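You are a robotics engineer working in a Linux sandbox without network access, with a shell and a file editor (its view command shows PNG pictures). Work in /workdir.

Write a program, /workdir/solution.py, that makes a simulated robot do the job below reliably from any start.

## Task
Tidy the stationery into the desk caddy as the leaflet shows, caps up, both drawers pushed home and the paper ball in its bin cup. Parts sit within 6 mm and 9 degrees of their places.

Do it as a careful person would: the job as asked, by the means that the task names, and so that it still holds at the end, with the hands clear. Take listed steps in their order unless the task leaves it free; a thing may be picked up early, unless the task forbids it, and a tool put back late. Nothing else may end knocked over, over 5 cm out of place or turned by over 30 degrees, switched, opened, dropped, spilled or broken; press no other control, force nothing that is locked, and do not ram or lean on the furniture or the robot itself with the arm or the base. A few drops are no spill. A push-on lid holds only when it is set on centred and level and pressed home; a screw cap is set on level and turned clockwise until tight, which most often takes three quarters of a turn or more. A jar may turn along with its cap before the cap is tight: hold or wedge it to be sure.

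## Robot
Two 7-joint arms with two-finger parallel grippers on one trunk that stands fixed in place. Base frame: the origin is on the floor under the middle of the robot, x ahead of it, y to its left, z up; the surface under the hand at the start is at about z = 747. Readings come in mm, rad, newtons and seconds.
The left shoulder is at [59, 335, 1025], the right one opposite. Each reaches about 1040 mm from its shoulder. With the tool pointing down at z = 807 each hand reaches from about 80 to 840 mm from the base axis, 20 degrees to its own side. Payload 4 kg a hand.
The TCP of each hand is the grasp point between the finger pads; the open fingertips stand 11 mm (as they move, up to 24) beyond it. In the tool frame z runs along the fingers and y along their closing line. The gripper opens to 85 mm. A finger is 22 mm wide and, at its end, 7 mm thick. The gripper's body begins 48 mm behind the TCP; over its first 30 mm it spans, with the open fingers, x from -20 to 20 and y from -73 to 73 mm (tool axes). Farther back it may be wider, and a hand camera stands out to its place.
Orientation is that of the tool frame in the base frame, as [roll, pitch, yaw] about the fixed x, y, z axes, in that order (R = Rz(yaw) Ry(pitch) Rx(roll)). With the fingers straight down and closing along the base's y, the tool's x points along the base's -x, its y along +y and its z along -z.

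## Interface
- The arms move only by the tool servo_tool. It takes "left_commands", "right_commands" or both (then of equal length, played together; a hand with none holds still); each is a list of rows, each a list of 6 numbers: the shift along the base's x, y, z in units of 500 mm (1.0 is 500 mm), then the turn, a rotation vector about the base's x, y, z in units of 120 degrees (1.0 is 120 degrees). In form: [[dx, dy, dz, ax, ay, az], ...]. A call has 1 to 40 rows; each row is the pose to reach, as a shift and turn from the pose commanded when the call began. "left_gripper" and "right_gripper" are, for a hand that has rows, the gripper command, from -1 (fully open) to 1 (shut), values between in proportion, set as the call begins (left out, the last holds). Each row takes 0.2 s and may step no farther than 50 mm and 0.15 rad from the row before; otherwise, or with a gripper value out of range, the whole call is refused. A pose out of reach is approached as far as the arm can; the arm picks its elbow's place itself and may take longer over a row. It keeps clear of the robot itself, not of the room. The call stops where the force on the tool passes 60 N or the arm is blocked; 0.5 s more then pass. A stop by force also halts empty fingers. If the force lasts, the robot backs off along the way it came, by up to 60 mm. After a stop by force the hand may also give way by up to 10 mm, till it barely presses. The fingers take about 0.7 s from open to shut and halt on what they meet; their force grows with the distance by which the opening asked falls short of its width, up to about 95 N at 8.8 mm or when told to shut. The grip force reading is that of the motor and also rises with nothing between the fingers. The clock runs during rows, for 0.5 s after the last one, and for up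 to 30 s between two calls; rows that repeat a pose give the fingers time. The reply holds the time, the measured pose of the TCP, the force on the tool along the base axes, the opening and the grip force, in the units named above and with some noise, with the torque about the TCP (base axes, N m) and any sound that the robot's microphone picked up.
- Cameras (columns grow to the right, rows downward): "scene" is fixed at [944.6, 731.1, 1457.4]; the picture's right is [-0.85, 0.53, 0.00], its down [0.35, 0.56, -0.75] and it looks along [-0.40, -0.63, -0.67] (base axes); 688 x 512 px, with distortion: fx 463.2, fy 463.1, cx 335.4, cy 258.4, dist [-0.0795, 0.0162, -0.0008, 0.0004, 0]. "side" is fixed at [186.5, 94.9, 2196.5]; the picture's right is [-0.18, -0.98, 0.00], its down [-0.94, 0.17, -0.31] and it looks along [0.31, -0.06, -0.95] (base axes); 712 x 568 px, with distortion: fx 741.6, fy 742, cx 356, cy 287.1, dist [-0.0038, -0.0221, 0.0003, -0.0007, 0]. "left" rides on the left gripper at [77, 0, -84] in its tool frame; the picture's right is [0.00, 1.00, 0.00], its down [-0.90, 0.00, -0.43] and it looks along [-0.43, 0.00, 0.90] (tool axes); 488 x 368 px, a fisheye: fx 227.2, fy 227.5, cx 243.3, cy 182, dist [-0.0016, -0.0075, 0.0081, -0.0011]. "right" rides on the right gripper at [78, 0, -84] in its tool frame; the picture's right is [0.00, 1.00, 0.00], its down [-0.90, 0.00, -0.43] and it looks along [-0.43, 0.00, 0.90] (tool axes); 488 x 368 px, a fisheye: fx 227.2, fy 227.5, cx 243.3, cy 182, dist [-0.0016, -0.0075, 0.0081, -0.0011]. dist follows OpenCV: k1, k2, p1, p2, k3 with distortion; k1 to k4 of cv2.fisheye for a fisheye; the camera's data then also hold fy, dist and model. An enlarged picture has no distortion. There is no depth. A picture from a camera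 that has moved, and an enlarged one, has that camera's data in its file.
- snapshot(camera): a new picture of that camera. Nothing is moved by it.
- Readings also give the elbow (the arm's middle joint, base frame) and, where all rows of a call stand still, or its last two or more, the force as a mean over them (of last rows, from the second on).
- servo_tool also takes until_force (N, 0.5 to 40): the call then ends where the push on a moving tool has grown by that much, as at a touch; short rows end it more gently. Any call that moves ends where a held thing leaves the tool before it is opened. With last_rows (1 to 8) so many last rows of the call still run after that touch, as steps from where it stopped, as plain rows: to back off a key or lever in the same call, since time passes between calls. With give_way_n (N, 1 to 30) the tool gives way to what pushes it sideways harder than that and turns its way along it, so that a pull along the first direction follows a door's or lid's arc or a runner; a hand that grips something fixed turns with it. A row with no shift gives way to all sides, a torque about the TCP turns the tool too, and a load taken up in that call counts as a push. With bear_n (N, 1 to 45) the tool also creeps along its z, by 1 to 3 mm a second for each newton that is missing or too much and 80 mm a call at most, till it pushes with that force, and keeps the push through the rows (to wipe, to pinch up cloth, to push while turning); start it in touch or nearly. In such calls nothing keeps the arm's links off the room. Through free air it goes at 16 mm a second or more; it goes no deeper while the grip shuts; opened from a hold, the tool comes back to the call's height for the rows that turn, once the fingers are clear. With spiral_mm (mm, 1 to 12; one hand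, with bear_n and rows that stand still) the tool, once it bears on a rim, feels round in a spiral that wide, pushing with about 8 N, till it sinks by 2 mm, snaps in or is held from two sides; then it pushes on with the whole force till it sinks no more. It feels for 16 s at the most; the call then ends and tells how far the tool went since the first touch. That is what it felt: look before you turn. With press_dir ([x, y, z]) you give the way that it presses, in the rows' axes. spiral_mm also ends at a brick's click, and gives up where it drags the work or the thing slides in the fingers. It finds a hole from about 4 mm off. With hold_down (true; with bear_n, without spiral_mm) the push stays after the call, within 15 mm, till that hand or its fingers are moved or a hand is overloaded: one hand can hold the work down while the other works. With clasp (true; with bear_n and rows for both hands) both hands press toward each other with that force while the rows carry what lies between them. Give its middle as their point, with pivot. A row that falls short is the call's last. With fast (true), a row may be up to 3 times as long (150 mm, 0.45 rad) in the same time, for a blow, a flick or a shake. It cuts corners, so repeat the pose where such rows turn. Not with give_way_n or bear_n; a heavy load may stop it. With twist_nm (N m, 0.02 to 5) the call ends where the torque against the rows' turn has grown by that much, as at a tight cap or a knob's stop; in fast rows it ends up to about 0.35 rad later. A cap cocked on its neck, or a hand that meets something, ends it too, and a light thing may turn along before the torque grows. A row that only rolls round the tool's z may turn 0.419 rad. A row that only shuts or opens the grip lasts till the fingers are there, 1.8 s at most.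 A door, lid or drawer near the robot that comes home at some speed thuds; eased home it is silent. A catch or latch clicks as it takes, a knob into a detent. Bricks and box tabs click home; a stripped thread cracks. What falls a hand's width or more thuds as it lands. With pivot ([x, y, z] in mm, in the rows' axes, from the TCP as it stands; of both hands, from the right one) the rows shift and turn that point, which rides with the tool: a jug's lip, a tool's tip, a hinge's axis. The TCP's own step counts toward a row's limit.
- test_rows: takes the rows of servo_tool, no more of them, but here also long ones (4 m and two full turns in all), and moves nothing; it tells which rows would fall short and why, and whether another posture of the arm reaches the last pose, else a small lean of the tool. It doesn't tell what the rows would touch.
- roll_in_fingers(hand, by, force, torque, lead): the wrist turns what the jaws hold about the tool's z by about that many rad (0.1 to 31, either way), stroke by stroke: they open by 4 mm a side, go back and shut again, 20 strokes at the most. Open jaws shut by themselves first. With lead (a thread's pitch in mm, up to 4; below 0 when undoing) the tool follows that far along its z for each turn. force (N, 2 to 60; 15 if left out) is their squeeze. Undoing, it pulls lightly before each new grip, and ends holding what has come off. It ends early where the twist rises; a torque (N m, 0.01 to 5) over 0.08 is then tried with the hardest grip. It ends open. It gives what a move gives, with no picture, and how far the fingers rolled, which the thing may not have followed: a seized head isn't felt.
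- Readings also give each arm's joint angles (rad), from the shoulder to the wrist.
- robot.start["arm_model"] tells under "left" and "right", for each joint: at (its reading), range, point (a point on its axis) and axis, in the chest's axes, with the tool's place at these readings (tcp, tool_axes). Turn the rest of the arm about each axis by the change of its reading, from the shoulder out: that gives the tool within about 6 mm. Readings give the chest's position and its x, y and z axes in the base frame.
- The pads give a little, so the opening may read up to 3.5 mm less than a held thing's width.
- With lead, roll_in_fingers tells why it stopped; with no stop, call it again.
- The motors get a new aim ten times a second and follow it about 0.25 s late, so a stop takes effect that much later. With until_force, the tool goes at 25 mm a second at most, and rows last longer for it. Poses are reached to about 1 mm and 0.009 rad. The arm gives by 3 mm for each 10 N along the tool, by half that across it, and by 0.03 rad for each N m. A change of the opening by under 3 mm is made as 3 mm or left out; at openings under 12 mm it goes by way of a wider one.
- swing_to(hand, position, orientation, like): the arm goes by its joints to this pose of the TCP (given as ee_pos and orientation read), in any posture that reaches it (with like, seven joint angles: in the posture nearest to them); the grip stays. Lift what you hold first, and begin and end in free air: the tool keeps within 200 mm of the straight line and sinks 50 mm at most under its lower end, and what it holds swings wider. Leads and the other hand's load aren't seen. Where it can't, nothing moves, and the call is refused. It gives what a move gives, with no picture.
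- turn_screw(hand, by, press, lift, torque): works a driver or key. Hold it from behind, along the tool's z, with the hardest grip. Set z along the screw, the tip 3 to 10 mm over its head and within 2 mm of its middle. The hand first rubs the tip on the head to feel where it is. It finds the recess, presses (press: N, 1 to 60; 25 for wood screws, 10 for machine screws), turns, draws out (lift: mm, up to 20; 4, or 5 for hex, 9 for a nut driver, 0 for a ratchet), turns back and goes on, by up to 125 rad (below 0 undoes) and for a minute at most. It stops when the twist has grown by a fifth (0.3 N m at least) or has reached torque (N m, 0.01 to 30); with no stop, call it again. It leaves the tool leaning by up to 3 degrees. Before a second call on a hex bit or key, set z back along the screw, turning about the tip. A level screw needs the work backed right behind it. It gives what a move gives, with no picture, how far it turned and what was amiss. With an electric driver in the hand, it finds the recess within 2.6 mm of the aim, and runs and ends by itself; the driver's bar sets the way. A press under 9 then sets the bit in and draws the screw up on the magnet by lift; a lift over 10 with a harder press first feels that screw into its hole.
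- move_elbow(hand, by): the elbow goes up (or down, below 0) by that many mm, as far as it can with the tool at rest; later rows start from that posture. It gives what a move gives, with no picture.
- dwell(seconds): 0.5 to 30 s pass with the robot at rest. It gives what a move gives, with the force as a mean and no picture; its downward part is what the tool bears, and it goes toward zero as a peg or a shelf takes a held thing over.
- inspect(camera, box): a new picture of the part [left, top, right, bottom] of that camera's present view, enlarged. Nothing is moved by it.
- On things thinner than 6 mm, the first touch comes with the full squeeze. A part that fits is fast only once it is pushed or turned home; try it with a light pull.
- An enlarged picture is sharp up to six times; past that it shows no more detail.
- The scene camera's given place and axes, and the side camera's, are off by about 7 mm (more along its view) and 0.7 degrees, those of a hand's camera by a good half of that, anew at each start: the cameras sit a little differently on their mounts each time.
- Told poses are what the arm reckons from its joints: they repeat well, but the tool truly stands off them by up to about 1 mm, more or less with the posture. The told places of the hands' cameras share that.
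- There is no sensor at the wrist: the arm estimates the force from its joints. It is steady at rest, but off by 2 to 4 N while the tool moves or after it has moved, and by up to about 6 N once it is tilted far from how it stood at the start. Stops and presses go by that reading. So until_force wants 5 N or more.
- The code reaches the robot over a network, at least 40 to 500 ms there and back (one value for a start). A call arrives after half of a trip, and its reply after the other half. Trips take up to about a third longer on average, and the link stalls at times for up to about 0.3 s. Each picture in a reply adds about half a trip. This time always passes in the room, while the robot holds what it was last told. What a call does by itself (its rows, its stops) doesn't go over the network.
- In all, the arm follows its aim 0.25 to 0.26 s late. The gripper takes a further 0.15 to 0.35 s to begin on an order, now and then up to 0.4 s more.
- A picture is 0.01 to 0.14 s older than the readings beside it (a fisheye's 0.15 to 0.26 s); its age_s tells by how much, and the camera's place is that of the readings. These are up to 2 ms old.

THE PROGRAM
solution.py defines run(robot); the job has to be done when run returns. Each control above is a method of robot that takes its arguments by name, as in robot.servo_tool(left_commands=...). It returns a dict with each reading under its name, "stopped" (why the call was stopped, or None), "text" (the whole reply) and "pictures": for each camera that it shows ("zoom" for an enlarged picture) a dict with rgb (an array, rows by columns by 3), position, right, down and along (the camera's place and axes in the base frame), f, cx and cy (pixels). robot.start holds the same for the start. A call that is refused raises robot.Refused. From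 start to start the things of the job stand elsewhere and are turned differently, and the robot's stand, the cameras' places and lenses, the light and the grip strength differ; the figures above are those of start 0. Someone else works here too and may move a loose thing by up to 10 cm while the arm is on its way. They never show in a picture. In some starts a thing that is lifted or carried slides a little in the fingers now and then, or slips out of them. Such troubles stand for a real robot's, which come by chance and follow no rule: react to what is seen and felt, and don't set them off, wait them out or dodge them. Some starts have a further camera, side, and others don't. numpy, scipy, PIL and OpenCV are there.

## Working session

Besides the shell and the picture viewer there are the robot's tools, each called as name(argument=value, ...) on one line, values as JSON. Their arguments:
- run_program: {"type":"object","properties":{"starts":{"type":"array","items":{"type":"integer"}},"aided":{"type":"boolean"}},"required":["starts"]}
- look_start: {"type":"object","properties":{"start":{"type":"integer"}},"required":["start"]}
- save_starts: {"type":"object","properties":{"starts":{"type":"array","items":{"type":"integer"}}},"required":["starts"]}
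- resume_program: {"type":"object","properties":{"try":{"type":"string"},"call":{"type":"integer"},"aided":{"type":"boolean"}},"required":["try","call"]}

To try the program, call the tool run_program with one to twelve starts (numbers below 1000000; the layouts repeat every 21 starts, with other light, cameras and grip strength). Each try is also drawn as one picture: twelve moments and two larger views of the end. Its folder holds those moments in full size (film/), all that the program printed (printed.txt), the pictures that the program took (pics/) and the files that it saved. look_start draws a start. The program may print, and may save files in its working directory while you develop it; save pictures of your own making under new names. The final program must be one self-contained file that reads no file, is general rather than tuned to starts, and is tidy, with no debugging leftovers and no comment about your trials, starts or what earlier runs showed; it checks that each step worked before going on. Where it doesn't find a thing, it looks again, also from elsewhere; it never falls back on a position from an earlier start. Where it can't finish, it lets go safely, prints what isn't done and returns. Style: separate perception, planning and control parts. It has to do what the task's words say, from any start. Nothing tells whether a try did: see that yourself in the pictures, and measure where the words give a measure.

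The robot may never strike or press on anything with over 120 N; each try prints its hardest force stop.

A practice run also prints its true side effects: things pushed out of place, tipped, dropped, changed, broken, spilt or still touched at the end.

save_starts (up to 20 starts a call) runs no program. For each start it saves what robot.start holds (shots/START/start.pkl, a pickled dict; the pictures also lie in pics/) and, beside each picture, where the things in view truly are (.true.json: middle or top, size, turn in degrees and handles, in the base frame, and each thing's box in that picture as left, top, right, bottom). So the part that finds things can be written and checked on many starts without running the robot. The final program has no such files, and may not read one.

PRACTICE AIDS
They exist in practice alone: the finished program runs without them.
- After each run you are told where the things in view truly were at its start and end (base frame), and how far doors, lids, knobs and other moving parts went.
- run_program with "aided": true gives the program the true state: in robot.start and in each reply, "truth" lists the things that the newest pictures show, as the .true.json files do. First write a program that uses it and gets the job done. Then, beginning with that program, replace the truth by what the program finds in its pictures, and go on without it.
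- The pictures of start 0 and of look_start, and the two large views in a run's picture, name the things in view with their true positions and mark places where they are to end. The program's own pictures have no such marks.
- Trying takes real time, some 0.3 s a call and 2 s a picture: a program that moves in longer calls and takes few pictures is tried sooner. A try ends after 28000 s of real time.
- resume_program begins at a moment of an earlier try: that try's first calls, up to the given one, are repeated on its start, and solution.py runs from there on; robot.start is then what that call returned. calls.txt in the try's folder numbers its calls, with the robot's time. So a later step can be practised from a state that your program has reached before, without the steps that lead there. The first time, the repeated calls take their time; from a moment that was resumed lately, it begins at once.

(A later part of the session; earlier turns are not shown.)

```bash
cd /workdir && wc -l src/*.py && cat src/70_scout.py
```

```text
    19 src/00_head.py
   152 src/10_geometry.py
   134 src/20_shape.py
   442 src/22_kit.py
   337 src/30_fit.py
   210 src/32_search.py
   146 src/40_arm.py
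    88 src/42_grips.py
   322 src/44_plan.py
   111 src/46_route.py
   291 src/60_hands.py
   300 src/70_scout.py
   307 src/80_job.py
  2859 total
# ======================================================================================
# The job
# ======================================================================================

class Scout:
    """Moves the hand cameras about to find the things and to keep the beliefs about them true."""

    SURE = 0.45     # the grade from which a thing counts as found
    GONE = 0.28     # the support under which a thing isn't where it is expected
    SEARCH_ORDER = ("punch", "stapler", "memo block", "staple box", "paste stick", "green marker", "orange marker",
                    "black drawer", "tape", "grey drawer", "correction fluid", "paper ball")
    AREA = np.array([(300, -720), (980, 700)])
    # Where each hand surveys its half of the desk from: how far ahead and out (mm), and its tilt (degrees).
    STATIONS = ((480, 80, 15), (720, 80, 28), (720, 240, 28), (720, 400, 28), (480, 400, 15), (480, 240, 15))

    def __init__(self, hands, mover, desk):
        self.hands, self.mover, self.desk = hands, mover, desk
        self.outlooks = itertools.cycle(((0, 480), (-50, 420), (30, 450)))

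    def look(self, points, sought, wish, sides=SIDES, distances=(230, 300, 400), staying=0.0):
        sides = [side for side in sides if not self.mover.holds(side)]
        return self.hands.zoom(self.mover.face(points, sought, wish, sides, distances, staying), points)

    def survey(self):
        """Overlapping views of the desk from above, each time from other places."""
        views, (ahead, height) = [], next(self.outlooks)
        for side in (side for side in SIDES if not self.mover.holds(side)):
            arm = self.hands.arms[side]
            for x, y, tilt in self.STATIONS:
                axes = turn(EX, arm.outward * y / 2700) @ turn(EY, ahead / height - np.radians(tilt)) @ DOWNWARD
                eye = np.array([x + ahead, arm.outward * y, self.desk.level + height])
                self.mover.go(side, [frame(axes, eye - axes @ arm.camera[:3, 3])])
                views.append(self.hands.picture(side, (144, 10, 344, 210), height + 20))
        return views

    def explore(self):
        """Finds the leaflet, the caddy and the parts, and how the cameras truly sit."""
        desk, tiles = self.desk, self.survey()
        for camera in self.hands.cameras.values():
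            camera.white = np.median([view.image[::8, ::8] for view in tiles if view.camera is camera], (0, 1, 2))
        desk.leaflet = find_leaflet(tiles, desk.level)
        self.find_caddy(tiles)
        desk.fence([desk.caddy], 120)
        self.calibrate()
        desk.leaflet = find_leaflet(tiles, desk.level)
        parts, grades = sorted(desk.parts, key=lambda part: self.SEARCH_ORDER.index(part.kind.name)), {}
        for part in parts:
            part.scale = desk.caddy.scale
            for grades[part], part.pose in next(self.candidates(part, tiles, self.AREA))[:1]:
                part.known = True
            dev_note('tiles', part, round(grades.get(part, 0), 2))  #DEV
        doubtful = [part for part in parts if grades.get(part, 0) < 0.6 or part.kind.name in self.SEARCH_ORDER[-2:]]
        desk.fence([desk.caddy, *(part for part in parts if part not in doubtful)], 120)
        for part in doubtful:
            if not (part.known and self.examine(part)):
                self.search(part, tiles, self.AREA)
        desk.fence([desk.caddy, *desk.loose()])

    def find_caddy(self, tiles):
        desk, ranked = self.desk, []
        for pose in sightings(desk.caddy, tiles, desk.leaflet, *self.AREA, desk.level, [EZ])[:3]:
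            guess = Thing(desk.caddy.kind, pose)
            views = [view for view in tiles if view.shows(guess.middle[None], desk.leaflet)[0]]
            fit([guess], views, {guess: doubt(10, (0.5, 0.5, 3), 0.03)} | fresh_errors(views, 2, 0.3),
                desk.leaflet, (8, 5, 3, 1.5))
            ranked.append((grade(guess, views, desk.leaflet), guess))
            fresh_errors(views)
        dev_note('caddy', None, [round(c[0], 2) for c in ranked])  #DEV
        if not ranked:
            raise Setback("the caddy isn't to be seen")
        best = best_first(ranked)[0][1]
        desk.caddy.pose, desk.caddy.scale = best.pose, best.scale
        desk.caddy.known = desk.caddy.oriented = True

    def calibrate(self):
        """Measures the caddy, the desk's height and the cameras' mounts together, from widely differing views."""
        desk, caddy, views = self.desk, self.desk.caddy, []
        for side in SIDES[::-1]:
            own = []
            for distances in ((330, 400), (450, 520), (300, 360), (380, 480)):
                own.append(self.look(caddy.outside(), [caddy], unlike(own, caddy.middle), [side], distances, 9))
            self.mover.park(side, caddy.pose)
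            views += own
        score = fit_mounts(caddy, views, desk.leaflet)
        dev_note('calibrated', caddy, round(score, 2), caddy.pose[2, 3].round(1), [step_between(np.eye(4), c.pose) * [1, 1, 1, 57, 57, 57] for c in self.hands.cameras.values()])  #DEV
        dev_show('cal', [caddy], views, desk.leaflet)  #DEV
        if score < 0.5:
            for camera in self.hands.cameras.values():
                camera.pose = np.eye(4)
            raise Setback("the views of the caddy don't agree")
        desk.level = apply(caddy.pose, grid((-85, 85), (-65, 65), [0]) * caddy.scale)[:, 2].min()

    def others(self, thing):
        """The solids that may hide a thing."""
        return self.desk.solids(thing, grow=0.5)

    def rank(self, thing, poses, views, reaches=(4, 2, 1, 0.5), measure=grade):
        """Each pose of a resting thing fitted to the views, with its grade, the best first."""
        others, ranked = self.others(thing), []
        for pose in poses:
            guess = Thing(thing.kind, pose, thing.scale)
            seen = views if len(views) < 5 else best_views(guess.middle, views, others, 4)
            height = guess.solids().bounds()[0][2] - self.desk.level
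            guess.pose, tilt = shifted(pose, -height * (height < -2.5) * EZ), 2.0 if height > 3 else 0.2
            likely = doubt(5, 6) if guess.askew else doubt((5, 5, 0.7), (tilt, tilt, 6))
            fit([guess], seen, {guess: likely} | fresh_errors(seen), others, reaches)
            ranked.append((measure(guess, seen, others), guess.pose))
            fresh_errors(seen)
        return best_first(ranked)

    def guesses(self, thing, views, area):
        """Batches of likely poses: flat on the desk, the usual side up first; any way up; flat on the caddy."""
        desk, others, ups = self.desk, self.others(thing), thing.kind.ups
        yield sightings(thing, views, others, *area, desk.level, ups[:1])
        if thing is not desk.caddy:
            yield sightings(thing, views, others, *area, desk.level, ups[1:])
            yield tumbles(thing, views, others, desk.room, *np.c_[area, (desk.level, desk.level + 140)])
            top = np.clip(np.array(desk.caddy.solids().bounds())[:, :2], *area)
            for height in (CADDY_TOP, TRAY, FLOOR):
                yield sightings(thing, views, others, *top, desk.level + height * thing.scale, ups)

    def candidates(self, thing, views, area):
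        """Batches of graded poses at which a thing may rest, neither afloat nor inside another thing."""
        for poses in self.guesses(thing, views, area):
            yield [entry for entry in self.rank(thing, poses, views, (4, 2, 1.2)) if self.desk.bears(thing, entry[1])]

    def examine(self, thing):
        """Looks closely at a resting thing, settles its pose and which way round it lies; gives whether it is there."""
        first = unlike([], thing.middle) if thing.oriented else along_axis(np.cross(EZ, thing.lengthwise), 45)
        views = [self.look(thing.outside(8), [thing], first)]
        while True:
            views.append(self.look(thing.outside(8), [thing], unlike(views, thing.middle)))
            if thing.oriented:
                ranked = self.rank(thing, [thing.pose], views, measure=support)
                if ranked[0][0] < 0.65:
                    ranked += self.rank(thing, [thing.pose], views, (1.5, 0.8, 0.5), support)
                    ranked = best_first(ranked + self.rank(thing, shoves(thing, views), views, measure=support))[:1]
            else:
                ranked = best_first((score - 0.05 * (pose[2, 2] < -0.9), pose)
                                    for score, pose in self.rank(thing, thing.nearby(), views))
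                ranked[1:] = [entry for entry in ranked if likeness_gap(thing, entry[1], ranked[0][1])[1] > 90]
            best, thing.pose = ranked[0]
            dev_note('examine', thing, thing.oriented, [round(c[0], 2) for c in ranked[:6]], round(np.degrees(np.arccos(thing.pose[2, 2].clip(-1, 1)))))  #DEV
            clear = best > self.SURE and all(other < best - 0.04 for other, _ in ranked[1:])
            if clear or len(views) == 4 or best < 0.6 * self.SURE:
                dev_show('examine', [thing], views, self.others(thing))  #DEV
                thing.known = thing.oriented = best > self.SURE
                thing.strayed &= not thing.known
                return thing.known

    def search(self, thing, views, area):
        """Examines the poses that the views suggest, the convincing ones at once; gives whether the thing is found."""
        last, ranked = thing.pose, []
        thing.known = thing.oriented = False
        dev_search(self, thing, views, area)  #DEV

        def confirmed(pose):
            thing.pose, thing.known = pose, True
            if not self.examine(thing):
                thing.pose = last
            return thing.known

        for batch in self.candidates(thing, views, area):
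            dev_note('search', None, thing.kind.name, [(round(c[0], 2), Thing(thing.kind, c[1]).middle.round(), round(np.degrees(np.arccos(c[1][2, 2].clip(-1, 1))))) for c in batch[:3]])  #DEV
            if batch and batch[0][0] > 0.7 and confirmed(batch.pop(0)[1]):
                return True
            ranked += [entry for entry in batch if entry[0] > 0.2]
        return any(map(confirmed, distinct(thing, best_first(ranked))))

    def find(self, thing):
        """Finds a thing that isn't where it was thought to be: near there first, then anywhere."""
        if thing.strayed:
            place, reach = np.r_[thing.middle[:2], self.desk.level + 15], 100 + min(thing.radius, 60)
            points, views = place + reach * grid((-1, 0, 1), (-1, 0, 1), [0]), []
            for _ in range(3):
                wish = from_above(unlike(views, place))
                views.append(self.look(points, [self.desk.caddy], wish, distances=(390, 450)))
            if self.search(thing, views, np.array([place[:2] - reach, place[:2] + reach])):
                return
        if not self.search(thing, self.survey(), self.AREA):
            thing.strayed = False
            raise Setback(f"the {thing.kind.name} isn't to be seen")

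    def locate(self, thing):
        """Makes sure of a resting thing's pose, seeking it if it has gone."""
        if thing.known and not self.examine(thing):
            thing.lose()
        if not thing.known:
            self.find(thing)
        if thing is self.desk.caddy:
            self.desk.follow_caddy()

    def recall(self):
        """Finds again whatever has strayed."""
        for thing in [self.desk.caddy, *self.desk.parts]:
            if thing.strayed:
                self.locate(thing)

    def glance(self, thing, side):
        """A resting thing's pose as one camera sees it from where it is; None if the thing isn't there."""
        view = self.hands.zoom(side, thing.outside(6))
        score, pose = self.rank(thing, [thing.pose], [view], (3, 1.5, 0.8), support)[0]
        distance, angle = likeness_gap(thing, pose, thing.pose)
        dev_note('glance', thing, round(score, 2), round(distance, 1), round(angle, 1))  #DEV
        dev_show('glance', [Thing(thing.kind, pose, thing.scale)], [view], self.others(thing))  #DEV
        return pose if score > self.GONE and distance < 2.5 + 4 * score and angle < 6 else None

    def audit(self, part):
        """Checks those things round a part and round the caddy that the cameras can see from where they are."""
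        desk = self.desk
        for thing in [desk.caddy, *desk.loose()]:
            near = min(np.linalg.norm(thing.middle - site.middle) for site in (part, desk.caddy)) < 260
            sides = [side for side in SIDES if self.mover.unseen(side, thing.outside(3), thing) < 0.3]
            if thing is not part and near and sides and all(self.glance(thing, side) is None for side in sides):
                self.locate(thing)

    def widened(self, view, wanted=True):
        """A view just taken and, if wanted, one of the whole caddy from the same place."""
        return [view, self.hands.zoom(view.camera.side, self.desk.caddy.outside())] if wanted else [view]

    def measure_held(self, watches=0, caddy=False):
        """Measures how the part sits in the hand, by its own camera and by so many views of the other one.

        With `caddy`, the caddy is measured in the same views. Gives how far the part had slid (mm, degrees).
        """
        hands, desk, hold = self.hands, self.desk, self.mover.hold
        part, tool = hold.part, hands.pose(hold.side)
        things = [part, desk.caddy] if caddy else [part]
        points = np.r_[part.outside(3), desk.mouth(part)] if caddy else part.outside(8)
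        views = self.widened(hands.zoom(hold.side, points), caddy)
        wish, staying = across_grip(tool, views[0].eye - points.mean(0)), -0.4
        for _ in range(watches):
            views += self.widened(self.look(points, [part], wish, staying=staying), caddy)
            wish, staying = unlike(views[-1:], points.mean(0)), 9

        def fitted(thing, pose, others):
            for each in things:
                each.pose = pose if each is thing else others[each]
            doubts = fresh_errors(views)
            if not part.kind.crumpled:
                doubts[part] = doubt((3, 0.5, 3), (0.6, 4, 0.6), axes=tool[:3, :3])
            if caddy:
                doubts[desk.caddy] = doubt((1.5, 1.5, 0.3), (0.05, 0.05, 0.5))
            fit(things, views, doubts, desk.solids(*things), (3, 1.5, 0.8, 0.5))
            return support(thing, views, self.others(thing)), thing.pose

        def settle(thing, expected, rivals):
            """Fits a thing where it is expected and, if that isn't convincing, at rival poses; gives the support."""
            before = {each: each.pose for each in things}
            score, pose = fitted(thing, expected, before)
            if score > 0.6 or thing.kind.crumpled:
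                return score
            thing.pose = expected
            ranked = [(score + 0.05, pose), *(fitted(thing, rival, before) for rival in rivals())]
            return fitted(thing, best_first(ranked)[0][1], before)[0]

        expected = tool @ hold.inside
        settle(part, expected, lambda: slips(part, tool, views))
        caddy_gone = caddy and settle(desk.caddy, desk.caddy.pose, lambda: shoves(desk.caddy, views)) < self.GONE
        hold.inside = inverse(tool) @ part.pose
        desk.follow_caddy()
        dev_note('held', part, round(support(part, views, self.others(part)), 2), step_between(expected, part.pose) * [1, 1, 1, 57, 57, 57], caddy and round(support(desk.caddy, views, self.others(desk.caddy)), 2))  #DEV
        dev_show('held', things, views, desk.solids(*things))  #DEV
        self.mover.check_hold()
        if caddy_gone:
            desk.caddy.strayed = True
            raise Setback("the caddy isn't where it was")
        return likeness_gap(part, expected, part.pose)

    def measure_drawer(self, drawer):
        """Measures a drawer in its bay together with the caddy."""
        desk, points = self.desk, self.desk.mouth(drawer)
        views = self.widened(self.look(points, [drawer], along_axis(desk.caddy.pose[:3, 0], 55)))
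        views += self.widened(self.look(points, [drawer], unlike(views, points.mean(0))))
        doubts = {drawer: doubt((0.6, 3, 0.4), (0.4, 0.3, 0.6), axes=desk.caddy.pose[:3, :3]),
                  desk.caddy: doubt((2, 2, 0.3), (0.05, 0.05, 1))} | fresh_errors(views)
        fit([drawer, desk.caddy], views, doubts, desk.solids(drawer, desk.caddy), (4, 2, 1, 0.5))
        desk.settle(drawer)
        desk.follow_caddy()
        dev_note('drawer', drawer, np.round(desk.offset(drawer), 1), round(support(drawer, views, self.others(drawer)), 2))  #DEV
        dev_show('drawer', [drawer, desk.caddy], views, desk.solids(drawer, desk.caddy))  #DEV

    def review(self):
        """Looks over the caddy once more; a part that has left its place no longer counts as put away."""
        desk, caddy = self.desk, self.desk.caddy
        self.locate(caddy)
        points, views = np.r_[caddy.outside(), caddy.middle + [80 * EZ]], []
        for _ in range(3):
            wish = from_above(unlike(views, caddy.middle))
            views.append(self.look(points, [caddy, *desk.parts], wish, distances=(400,)))
        for part in (part for part in desk.parts if part.seated):
            if part.kind.slides:
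                self.measure_drawer(part)
                continue
            score, pose = self.rank(part, [part.pose], views, (3, 1.5, 0.8), support)[0]
            dev_note('review', part, round(score, 2), np.round(likeness_gap(part, pose, part.pose), 1))  #DEV
            if score < self.SURE or likeness_gap(part, pose, part.pose)[0] > 3:
                self.locate(part)
                desk.settle(part)
        dev_show('review', desk.parts, views, caddy.solids())  #DEV
```

```bash
cd /workdir && cat src/22_kit.py && cat /tmp/t3.py
```

```text
CADDY_TOP, TRAY, FLOOR, FRONT = 51.4, 43.9, 6.0, -69.3
CUP, PEG = (132.4, 19.3), (-27.8, -21.0)
POCKETS = {"punch": ((-86.25, 28.05), (-26.9, 66.3)), "memo block": ((-23.87, 28.05), (52.72, 66.3)),
           "stapler": ((-86.25, -7.45), (-61.44, 25.0))}
HOLES = {"correction fluid": ((-73.85, -43.0), 12.23), "paste stick": ((71.0, 47.1), 13.38),
         "orange marker": ((73.9, 0.0), 9.0), "green marker": ((73.9, -44.0), 9.0)}
BAYS = {"grey drawer": -29.73, "black drawer": 29.73}


def walls(low, high, thickness):
    """The corners, in plan, of four walls just inside a rectangle."""
    (x0, y0), (x1, y1) = low, high
    return ((low, (x0 + thickness, y1)), ((x1 - thickness, y0), high),
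            (low, (x1, y0 + thickness)), ((x0, y1 - thickness), high))


def caddy_shape():
    """x runs toward the bin cup; the drawers open toward -y."""
    shape, half = Shape(), np.array([89.3, -FRONT])
    shape.solid(np.r_[-half, 0], np.r_[half, TRAY])
    for low, high in ((-half, (-58, half[1])), ((58, FRONT), half),
                      ((-58, 25), (58, half[1])), ((-58, FRONT), (58, -66))):
        shape.solid(np.r_[low, TRAY], np.r_[high, CADDY_TOP])
    for out, along in ((EX, EY), (-EX, EY), (EY, EX), (-EY, EX)):
        side, run = out * np.r_[half, 0], along * np.r_[half - 4, 0]
        shape.line(side - run, side + run, -EZ, out)
        top = side - 1.2 * out + (CADDY_TOP - 1.2) * EZ
        shape.line(top - run, top + run, EZ, out, 1.2)
    for a, b in itertools.product((-1, 1), repeat=2):
        corner = (half - 4) * (a, b)
        shape.line(np.r_[corner, 4], np.r_[corner, 49], a * EX, b * EY, 4.0)
    for low, high in [*POCKETS.values(), ((-58, -66), (58, 25))]:
        shape.rim(np.r_[low, CADDY_TOP], np.r_[high, CADDY_TOP], EZ)
    shape.rim((-58, -66, TRAY), (58, 25, TRAY), EZ, 1)
    shape.field((-55, -62, TRAY), (55, 20, TRAY), EZ, "dark")
    for x in (-74, 74):
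        shape.field((x - 10, -62, CADDY_TOP), (x + 10, 62, CADDY_TOP), EZ, "dark")
    for centre, radius in HOLES.values():
        shape.ring(np.r_[centre, CADDY_TOP], radius, 1, -1)
    for x in BAYS.values():
        shape.rim((x - 28.23, FRONT, 5.3), (x + 28.23, FRONT, 40.75), -EY)
    shape.ring(np.r_[PEG, 56.25], 8.53, 1, 0)
    shape.ring(np.r_[PEG, 53.4], 11.43, 1, 1)
    shape.post(PEG, 10.0, TRAY, 56.25)
    shape.rim((12.5, -48.8, 48.5), (47.0, 6.8, 48.5), EZ)
    for low, high in walls((10.5, -50.8), (49.0, 8.8), 2.0):
        shape.solid(np.r_[low, TRAY], np.r_[high, 48.5])
    shape.ring(np.r_[CUP, 94.3], 41.4, 1, 1, 2.0)
    shape.ring(np.r_[CUP, 1.0], 40.0, -1, 1)
    for spin in turn(EZ, np.radians(np.arange(0, 360, 30))):
        shape.solids += Solids(frame(spin, np.r_[CUP, 48] + 40.3 * spin[:, 0]), (1.7, 11.3, 48.2), [False])
    return shape


def caddy_hollows():
    """The pockets, holes and bays, which the caddy's solids leave filled."""
    hollows = [block(np.r_[low, FLOOR], np.r_[high, 100]) for low, high in POCKETS.values()]
    hollows += [block((x - radius, y - radius, FLOOR), (x + radius, y + radius, 100), True)
                for (x, y), radius in HOLES.values()]
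    hollows += [block((x - 28.23, FRONT - 30, 5.3), (x + 28.23, 25, 40.75)) for x in BAYS.values()]
    return sum(hollows, Solids())


def drawer_shape(colour):
    """The knob points to -y."""
    shape, low, high = Shape(), (-27.15, -35.7), (27.15, 53.7)
    shape.box((*low, 0), (*high, 33.9), fillet=0.3)
    shape.solids, shape.centre = block((*low, 0), (*high, 2)), np.array([0, 9.0, 17])
    for near, far in walls(low, high, 2.3):
        shape.solid((*near, 0), (*far, 33.9))
    shape.rim((-24.9, -33.35, 33.9), (24.9, 51.3, 33.9), EZ)
    shape.box((-4.65, -53.1, 8.2), (4.65, -35.7, 28.4), colour, 1.1)
    shape.telltale = block((-9, -60, 0), (9, -38, 34))
    for x, face in ((27.15, EX), (-27.15, -EX)):
        shape.field((x, -34, 3), (x, 52, 31), face, colour)
    for y, face in ((-35.7, -EY), (53.7, EY)):
        shape.field((-25, y, 3), (25, y, 31), face, colour)
    for z, face in ((0, -EZ), (2, EZ)):
        shape.field((-24, -32, z), (24, 50, z), face, colour)
    return shape


def punch_shape():
    """The sole is at z = 0, the lever's rod toward +y."""
    shape = Shape()
    shape.box((-49.4, -27.8, 0), (49.4, 27.8, 5), "blue", 1.5)
    shape.solid((-47, -22, 4), (47, 24, 9))
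    shape.box((-50, -22.2, 9), (-45.9, 25.9, 30), None, 1.3)
    shape.box((45.9, -22.2, 9), (50, 25.9, 30), None, 1.3)
    shape.box((-49.3, -27.1, 28.5), (49.3, 21.2, 35), None, 2.0)
    shape.edges = shape.edges[(np.abs(shape.edges[:, 0]) > 31) | (shape.edges[:, 1] < 15) | (shape.edges[:, 2] < 20)]
    shape.field((-47, -25, 35), (47, -6, 35), EZ, "blue")
    shape.line((-31.3, -4.4, 34.6), (31.3, -4.4, 34.6), EZ, EY)
    for side in (-1, 1):
        shape.field((side * 50, -20, 11), (side * 50, 23, 28), side * EX, "blue")
        shape.line((side * 31.3, -4.4, 34.6), (side * 31.3, 19, 34.6), EZ, -side * EX)
        shape.line((-side * 30, 19, 28), (side * 30, 19, 28), 0 * EX, 0 * EX, 1.7)
    shape.solids.halves[-1, 1], shape.solids.poses[-1, 1, 3] = 11.35, -15.75
    shape.solid((-49.3, -4.4, 28.5), (-31.3, 21.2, 35))
    shape.solid((31.3, -4.4, 28.5), (49.3, 21.2, 35))
    shape.solid((-32, 18.3, 27.3), (32, 19.7, 28.7))
    shape.bulk = block(*shape.solids.bounds())
    return shape


def stapler_shape():
    """The sole is at z = 0, the hinge toward +x."""
    shape = Shape()
    shape.box((-46.7, -10.35, 0), (46.7, 10.35, 5.8), "red", 1.8)
    shape.box((-46.8, -10.35, 18.3), (46.8, 10.35, 28.4), "red", 3.0)
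    shape.box((23.3, -10.3, 4.5), (46.9, 10.3, 21), None, 1.1)
    shape.box((-43, -7.4, 13), (24, 7.4, 21), None, 0.3)
    for side in (-1, 1):
        for x in (26, 39):
            shape.field((x, side * 10.3, 7), (x + 5, side * 10.3, 17), side * EY, "red hinge")
        shape.field((-42, side * 7.4, 13.5), (20, side * 7.4, 16), side * EY, "steel")
    shape.bulk = block(*shape.solids.bounds())
    return shape


def block_shape(half_x, half_y, height, colour):
    shape = Shape()
    shape.box((-half_x, -half_y, 0), (half_x, half_y, height), colour, 0.2)
    return shape


def tape_shape():
    shape = Shape()
    shape.cylinder(23.95, 0, 15.3, "beige", 0.3)
    for face, z in ((-1, 0), (1, 15.3)):
        shape.ring((0, 0, z), 12.16, face, -1)
        shape.disc((0, 0, z), 19, face, "beige")
    return shape


def paste_shape():
    """Its label, which only the collar tells apart from the cap, lies nearer to the foot."""
    shape = Shape()
    shape.cylinder(12.35, 0, 94, None, 1.3)
    shape.sleeve((0, 0), 12.35, 0, 14, "pink")
    shape.sleeve((0, 0), 12.35, 63, 72, "pink collar")
    shape.sleeve((0, 0), 12.35, 72, 94, "pink")
    shape.disc((0, 0, 94), 7, 1, "pink")
    shape.disc((0, 0, 0), 7, -1, "pink")
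    return shape


def fluid_shape():
    shape = Shape(2.0)
    shape.cylinder(11.5, 0, 41, None, 1.5)
    shape.cylinder(6.9, 46, 71.2, "pale", 0.7)
    shape.post((0, 0), 8, 41, 46)
    shape.sleeve((0, 0), 11.5, 37, 41, "pale")
    shape.disc((0, 0, 71.2), 4, 1, "pale")
    return shape


def marker_shape(colour):
    """The cap is the upper part."""
    shape = Shape()
    shape.cylinder(7.95, 0, 82, None, 1.5, ends=(-1,))
    shape.cylinder(8.4, 83, 126.7, None, 2.5, ends=(1,))
    shape.sleeve((0, 0), 7.95, 2, 36, colour)
    shape.sleeve((0, 0), 8.4, 88, 124, colour)
    shape.sleeve((0, 0), 7.95, 81.8, 83.1, "band")
    for z in (80.5, 84.4):
        shape.ring((0, 0, z), 7.95, 0, 1)
    return shape


def ball_shape():
    shape = Shape(slack=2.2)
    shape.sphere(np.array([0, 0, 16.0]), 16.5, "paper")
    return shape


ROUND = 24
ANY_SIDE = (EZ, -EZ, EX, -EX, EY, -EY)
ON_END = np.array([-EZ, -EX, EY]).T

# Squeezes to try in turn: how far under a part's width the jaws are sent (mm), and the force that then will do (N).
GENTLY = ((0.5, 2.0), (0.8, 1.5), (1.1, 1.3), (1.5, 1.3), (2.2, 1.3), (3, 1.1))
FIRMLY = ((2, 7), (5, 7), (9, 2))
HARD = ((3, 7), (6, 7), (9, 2))
DEEPLY = ((6, 5), (9, 5), (12, 2))


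@dataclass(eq=False)
class Kind:
    """What is known of a part, and where the leaflet puts it."""
    name: str
    shape: Shape
    seat: np.ndarray = None      # its pose in the caddy
    depth: float = 0.0           # how far it goes into the caddy
    pinches: tuple = ()          # closing axes, each with the box of the part that the pads may bear on
    ups: tuple = (EZ,)           # its axes that can point up while it rests, the usual one first
    steady: int = 1              # so many of those are fit to set it down on
    turns: int = 1               # so many turns about its z look alike
    squeezes: tuple = FIRMLY
    way: np.ndarray = field(default_factory=lambda: EZ)    # out of its seat
    outs: tuple = (0,)           # how far short of its seat it may be let go
    leeway: float = 4.0          # how far from its seat it may lie in the end
    crumpled: bool = False       # its outline is too vague to measure it between the fingers

    @property
    def slides(self):
        return self.way[2] == 0

    @property
    def twins(self):
        return frame(turn(EZ, np.arange(self.turns) * 2 * np.pi / self.turns))


def leaflet_steps():
    """The parts in the order of the leaflet's steps."""
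    whole = ((-200,) * 3, (200,) * 3)
    flat = ((EX, whole), (EY, whole), (EZ, whole))
    across = flat[:1]

    def in_pocket(name, shape, rotation=np.eye(3)):
        low, high = shape.solids.placed(frame(rotation)).bounds()
        seat = frame(rotation, np.r_[np.mean(POCKETS[name], 0) - (low + high)[:2] / 2, FLOOR - low[2]])
        return name, shape, seat, CADDY_TOP - FLOOR

    def in_hole(name, shape):
        return name, shape, frame(None, np.r_[HOLES[name][0], FLOOR]), CADDY_TOP - FLOOR

    def drawer(name, colour):
        front = ((-30, -60, 0), (30, -32.5, 40))
        return Kind(name, drawer_shape(colour), frame(None, (BAYS[name], -29.2, 6.0)), 93.8,
                    ((EX, whole), (EY, front), (EZ, whole)), (EZ, -EY, EX, -EX, -EZ), 4,
                    way=-EY, outs=(6, 40), leeway=1.6)

    def marker(colour):
        return Kind(*in_hole(colour + " marker", marker_shape(colour)), across, (EY, EZ), 1, ROUND)

    return [
        [drawer("grey drawer", "grey"), drawer("black drawer", "dark")],
        [Kind("staple box", block_shape(16.3, 26.8, 19.1, "teal"), frame(None, (29.75, -21.0, TRAY)), 4.6,
              flat, ANY_SIDE, 6, 2, GENTLY),
         Kind("tape", tape_shape(), frame(None, np.r_[PEG, TRAY]), 12.4, across, (EZ, EY), 1, ROUND)],
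        [Kind(*in_pocket("punch", punch_shape(), ON_END), flat[1:], ANY_SIDE, 4, 1, HARD),
         Kind(*in_pocket("memo block", block_shape(36.3, 17.2, 72.8, "yellow")), flat, ANY_SIDE, 6, 2),
         Kind(*in_hole("paste stick", paste_shape()), across, (EZ, EY), 2, ROUND)],
        [Kind(*in_hole("correction fluid", fluid_shape()), across, (EZ, EY), 2, ROUND),
         Kind(*in_pocket("stapler", stapler_shape(), ON_END), flat[1:], (EZ, EY, -EY, -EX, -EZ), 4)],
        [Kind("paper ball", ball_shape(), frame(None, np.r_[CUP, 4.0]), 92.3,
              ((EX, ((-20, -4, 12), (20, 4, 20))),), (EZ,), 1, ROUND, DEEPLY,
              outs=(40, 55, 70), leeway=30.0, crumpled=True),
         marker("orange"), marker("green")]]


class Unknown:
    """A pose and a size that fits to the pictures may change."""

    def __init__(self, pose=None, scale=1.0):
        self.pose = np.eye(4) if pose is None else np.array(pose)
        self.scale = scale


class Thing(Unknown):
    """The caddy or one of the parts, as the robot believes it to be."""

    def __init__(self, kind, pose=None, scale=1.0):
        super().__init__(pose, scale)
        self.kind, self.shape = kind, kind.shape
        self.known = pose is not None
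        self.oriented = False    # it is settled which way round it lies
        self.strayed = False     # it has left its pose, and is likely somewhere near
        self.stowed = None       # its pose in the caddy's frame, once it is in its place

    @property
    def seated(self):
        return self.stowed is not None

    def lose(self):
        self.known, self.oriented, self.strayed, self.stowed = False, False, True, None

    def solids(self, grow=0.0):
        return self.shape.solids.placed(self.pose, self.scale, grow)

    def screen(self, grow):
        return self.shape.screen.placed(self.pose, self.scale, grow)

    @property
    def middle(self):
        return apply(self.pose, [self.shape.centre * self.scale])[0]

    @property
    def radius(self):
        low, high = self.shape.solids.bounds()
        return np.linalg.norm(high - low) / 2 * self.scale

    def resting(self, up, yaws):
        """Its poses with that axis up and its middle over the origin of a level top, at each of the yaws."""
        tipped = frame(aligning(up, EZ))
        bottom = self.shape.solids.placed(tipped, self.scale).bounds()[0][2]
        middle = apply(tipped, [self.shape.centre * self.scale])[0]
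        return frame(turn(EZ, yaws)) @ shifted(tipped, -np.r_[middle[:2], bottom])

    def skin(self, pose):
        return carried(pose, as_balls(self.shape.skin * self.scale, 1.0))

    def outside(self, margin=0.0):
        """Points on the box round it that a camera should see."""
        low, high = np.array(self.shape.solids.bounds()) * self.scale + [[-margin], [margin]]
        points = apply(self.pose, grid(*np.linspace(low, high, 3).T))
        points[:, 2] = np.maximum(points[:, 2], self.solids().bounds()[0][2] + 3)
        return points

    @property
    def lengthwise(self):
        """That of its axes along which it reaches farthest over the desk."""
        reaches = np.linalg.norm(self.pose[:2, :3], axis=0) * np.ptp(self.shape.solids.bounds(), axis=0)
        return self.pose[:3, reaches.argmax()]

    @property
    def askew(self):
        """Whether it leans instead of resting on one of its sides."""
        up = np.abs(self.pose[2, :3])
        return up.max() < 0.998 and (self.kind.turns != ROUND or up[2] > 0.06)

    def nearby(self):
        """Its pose, and those that are easily taken for it: shifted lengthwise, or after a half turn on the spot."""
        axes = self.pose[:3, :3].T if self.strayed or self.askew else [EZ]
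        turned = [frame(turn(axis, np.pi), self.middle) @ shifted(self.pose, -self.middle) for axis in axes]
        turned = [pose for pose in turned if likeness_gap(self, pose, self.pose)[1] > 90 and not self.kind.crumpled]
        shifts = (0, -6, 6, -13, 13) if turned else (0,)
        return [shifted(pose, shift * self.lengthwise) for pose in (self.pose, *turned) for shift in shifts]


class Desk:
    """All that the robot believes about the desk."""

    def __init__(self):
        self.level = 750.0
        self.caddy = Thing(Kind("caddy", caddy_shape()))
        self.steps = [[Thing(kind) for kind in step] for step in leaflet_steps()]
        self.parts = [part for step in self.steps for part in step]
        self.leaflet = Solids()
        self.unseen = block((640, -1500, 0), (2000, 1500, self.level + 300)) + block(
            (200, -1500, 0), (2000, 1500, self.level + 120))
        self.ground = np.zeros((0, 2))     # points that are known to lie over the desk's top

    def solids(self, *without, grow=0.0):
        things = [thing for thing in [self.caddy, *self.parts] if thing.known and thing not in without]
        return sum((thing.solids(grow) for thing in things), self.leaflet)

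    def obstacles(self, *without):
        """What the hands keep clear of: the things, the places where strayed ones may be, and the unseen room."""
        solids = self.solids(*without) + self.unseen
        for thing in [self.caddy, *self.parts]:
            if thing.strayed and not thing.known:
                middle, reach = thing.middle[:2], 100 + thing.radius
                solids += block(np.r_[middle - reach, 0], np.r_[middle + reach, self.level + 100], True)
        return solids

    def room(self, thing, points):
        """How far points are from the desk's top and from all things but that one, the caddy's hollows being open."""
        caddy, balls = self.caddy, as_balls(points[:, :3])
        parts = self.loose() if thing is caddy else [part for part in self.parts if part.known and part is not thing]
        gaps = [points[:, 2] - self.level, sum((part.solids() for part in parts), Solids()).clearance(balls)]
        if thing is not caddy:
            hollows = caddy_hollows().placed(caddy.pose, caddy.scale)
            gaps.append(np.maximum(caddy.solids().clearance(balls), -hollows.clearance(balls)))
        return np.min(gaps, 0)

    def bears(self, thing, pose):
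        """Whether the desk or another thing would bear a thing at a pose, without its being sunk into them."""
        skin = thing.skin(pose)
        gaps = self.room(thing, skin)
        return gaps.min() < 8 and np.mean(gaps < -4) < 0.15 and skin[:, 2].min() > self.level - 6

    def loose(self):
        return [part for part in self.parts if part.known and not part.seated]

    def seat(self, part, out=0.0):
        """Where the part belongs, or so far out of there."""
        kind, scale = part.kind, self.caddy.scale
        return self.caddy.pose @ frame(kind.seat[:3, :3], kind.seat[:3, 3] * scale + out * kind.way)

    def way(self, part):
        return self.caddy.pose[:3, :3] @ part.kind.way

    def offset(self, part):
        """How far a part is short of its seat and beside the way there (mm), and turned from it (degrees)."""
        seat, way = self.seat(part), self.way(part)
        shift = part.middle - apply(seat, [part.shape.centre * part.scale])[0]
        return shift @ way, np.linalg.norm(np.cross(shift, way)), likeness_gap(part, part.pose, seat)[1]

    def at_home(self, part):
        out, beside, angle = self.offset(part)
        return -4 < out < part.kind.leeway and beside < max(part.kind.leeway, 4) and angle < 7 and part.known

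    def in_bay(self, part):
        out, beside, angle = self.offset(part)
        return part.kind.slides and -4 < out < 60 and beside < 4 and angle < 7

    def settle(self, part):
        """Counts a part as put away, or no longer, by where it lies; gives whether it is."""
        part.stowed = inverse(self.caddy.pose) @ part.pose if self.at_home(part) else None
        return part.seated

    def follow_caddy(self):
        for part in self.parts:
            if part.seated:
                part.pose = self.caddy.pose @ part.stowed

    def mouth(self, part):
        """Points on the caddy round the opening that a part goes into."""
        middle = apply(self.seat(part), [part.shape.centre * part.scale])[0]
        x, y, _ = apply(inverse(self.caddy.pose), [middle])[0] / self.caddy.scale
        if part.kind.slides:
            points = grid(x + np.array([-45, 0, 45]), [FRONT - 1], (3, 25, CADDY_TOP + 1))
        else:
            points = grid(x + np.array([-45, 0, 45]), y + np.array([-45, 0, 45]), [CADDY_TOP + 1])
        return apply(self.caddy.pose, points * self.caddy.scale)

    def footprint(self, pose):
        """The room that the caddy takes at a pose, with what the drawers need before it until they are in."""
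        ahead = 20 if all(part.seated for part in self.parts if part.kind.slides) else 135
        solids = block((-90, FRONT, -10), (90, -FRONT, 100)) + block((-62, FRONT - ahead, -10), (62, FRONT, 100))
        solids += block(np.r_[np.subtract(CUP, 42), -10], np.r_[np.add(CUP, 42), 100], True)
        return solids.placed(pose, self.caddy.scale)

    def fence(self, things, headroom=0.0):
        """Keeps the arms to the part of the desk round the leaflet and those things, and so far above it.

        A wall stands past the desk's left end, and low screens at its far side and its right end.
        """
        middles, board = np.array([thing.middle for thing in things]), self.leaflet.poses[0]
        rightward, top = board[:3, 0], self.level + 420
        left_arm = [(450, 330, self.level)]
        places = (np.r_[middles, left_arm] - board[:3, 3]) @ rightward
        ends = (block((-2000, -2000, 0), (min(places.min() - 130, -430), 2000, 3000))
                + block((max(places.max() + 200, 850), -2000, 0), (2000, 2000, top)))
        far = max(middles[:, 0].max() + 130, self.caddy.middle[0] + 290, 930)
        self.ground = middles[:, :2]
        self.unseen = (block((far, -1500, 0), (2000, 1500, top)) + block((-500, -1500, 0), (170, 1500, top - 200))
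                       + ends.placed(frame(aligning(EX, rightward), board[:3, 3] * (1, 1, 0))))
        if headroom:
            self.unseen += block((0, -1500, 0), (2000, 1500, self.level + headroom))
exec(open('/workdir/dev/rf.py').read())
R=Final('/workdir/keep/043_start173'); S=scout_of(R); t=Thing(KINDS['stapler'],None,R.scale); at=np.array([490,0,R.level+14])
V=[R.view(n,'right',at=at) for n in (1073,1078,1081,1086)]
for v in V: v.error=Unknown()
P=sightings(t,V,Solids(),at[:2]-70,at[:2]+70,R.level,[-EZ])
best=S.rank(t,P,V,(4,2,1.2))[0]; t.pose=best[1]; t.strayed=True; print(best[0],t.middle,t.pose[:3,:3])
rows=[]
for k in (2,3,4):
    for name,ax in (('as is',None),('x',0),('y',1),('z',2)):
        p=t.pose if ax is None else frame(turn(t.pose[:3,ax],np.pi),t.middle)@shifted(t.pose,-t.middle)
        g,p=S.rank(t,[shifted(p,s*t.lengthwise) for s in (0,-6,6)],V[:k])[0]; u=Thing(t.kind,p,t.scale)
        print(k,name,round(g,3),p[:3,0].round(2),p[2,2].round(2),parts_of(u,V[:k]))
        if k==4 and ax in (None,2): rows.append(np.hstack([cv2.resize(draw(v,[u]),(450,450)) for v in V]))
cv2.imwrite('/workdir/my/a.png',np.vstack(rows)); pickle.dump(t.pose,open('/tmp/p173.pkl','wb'))
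```

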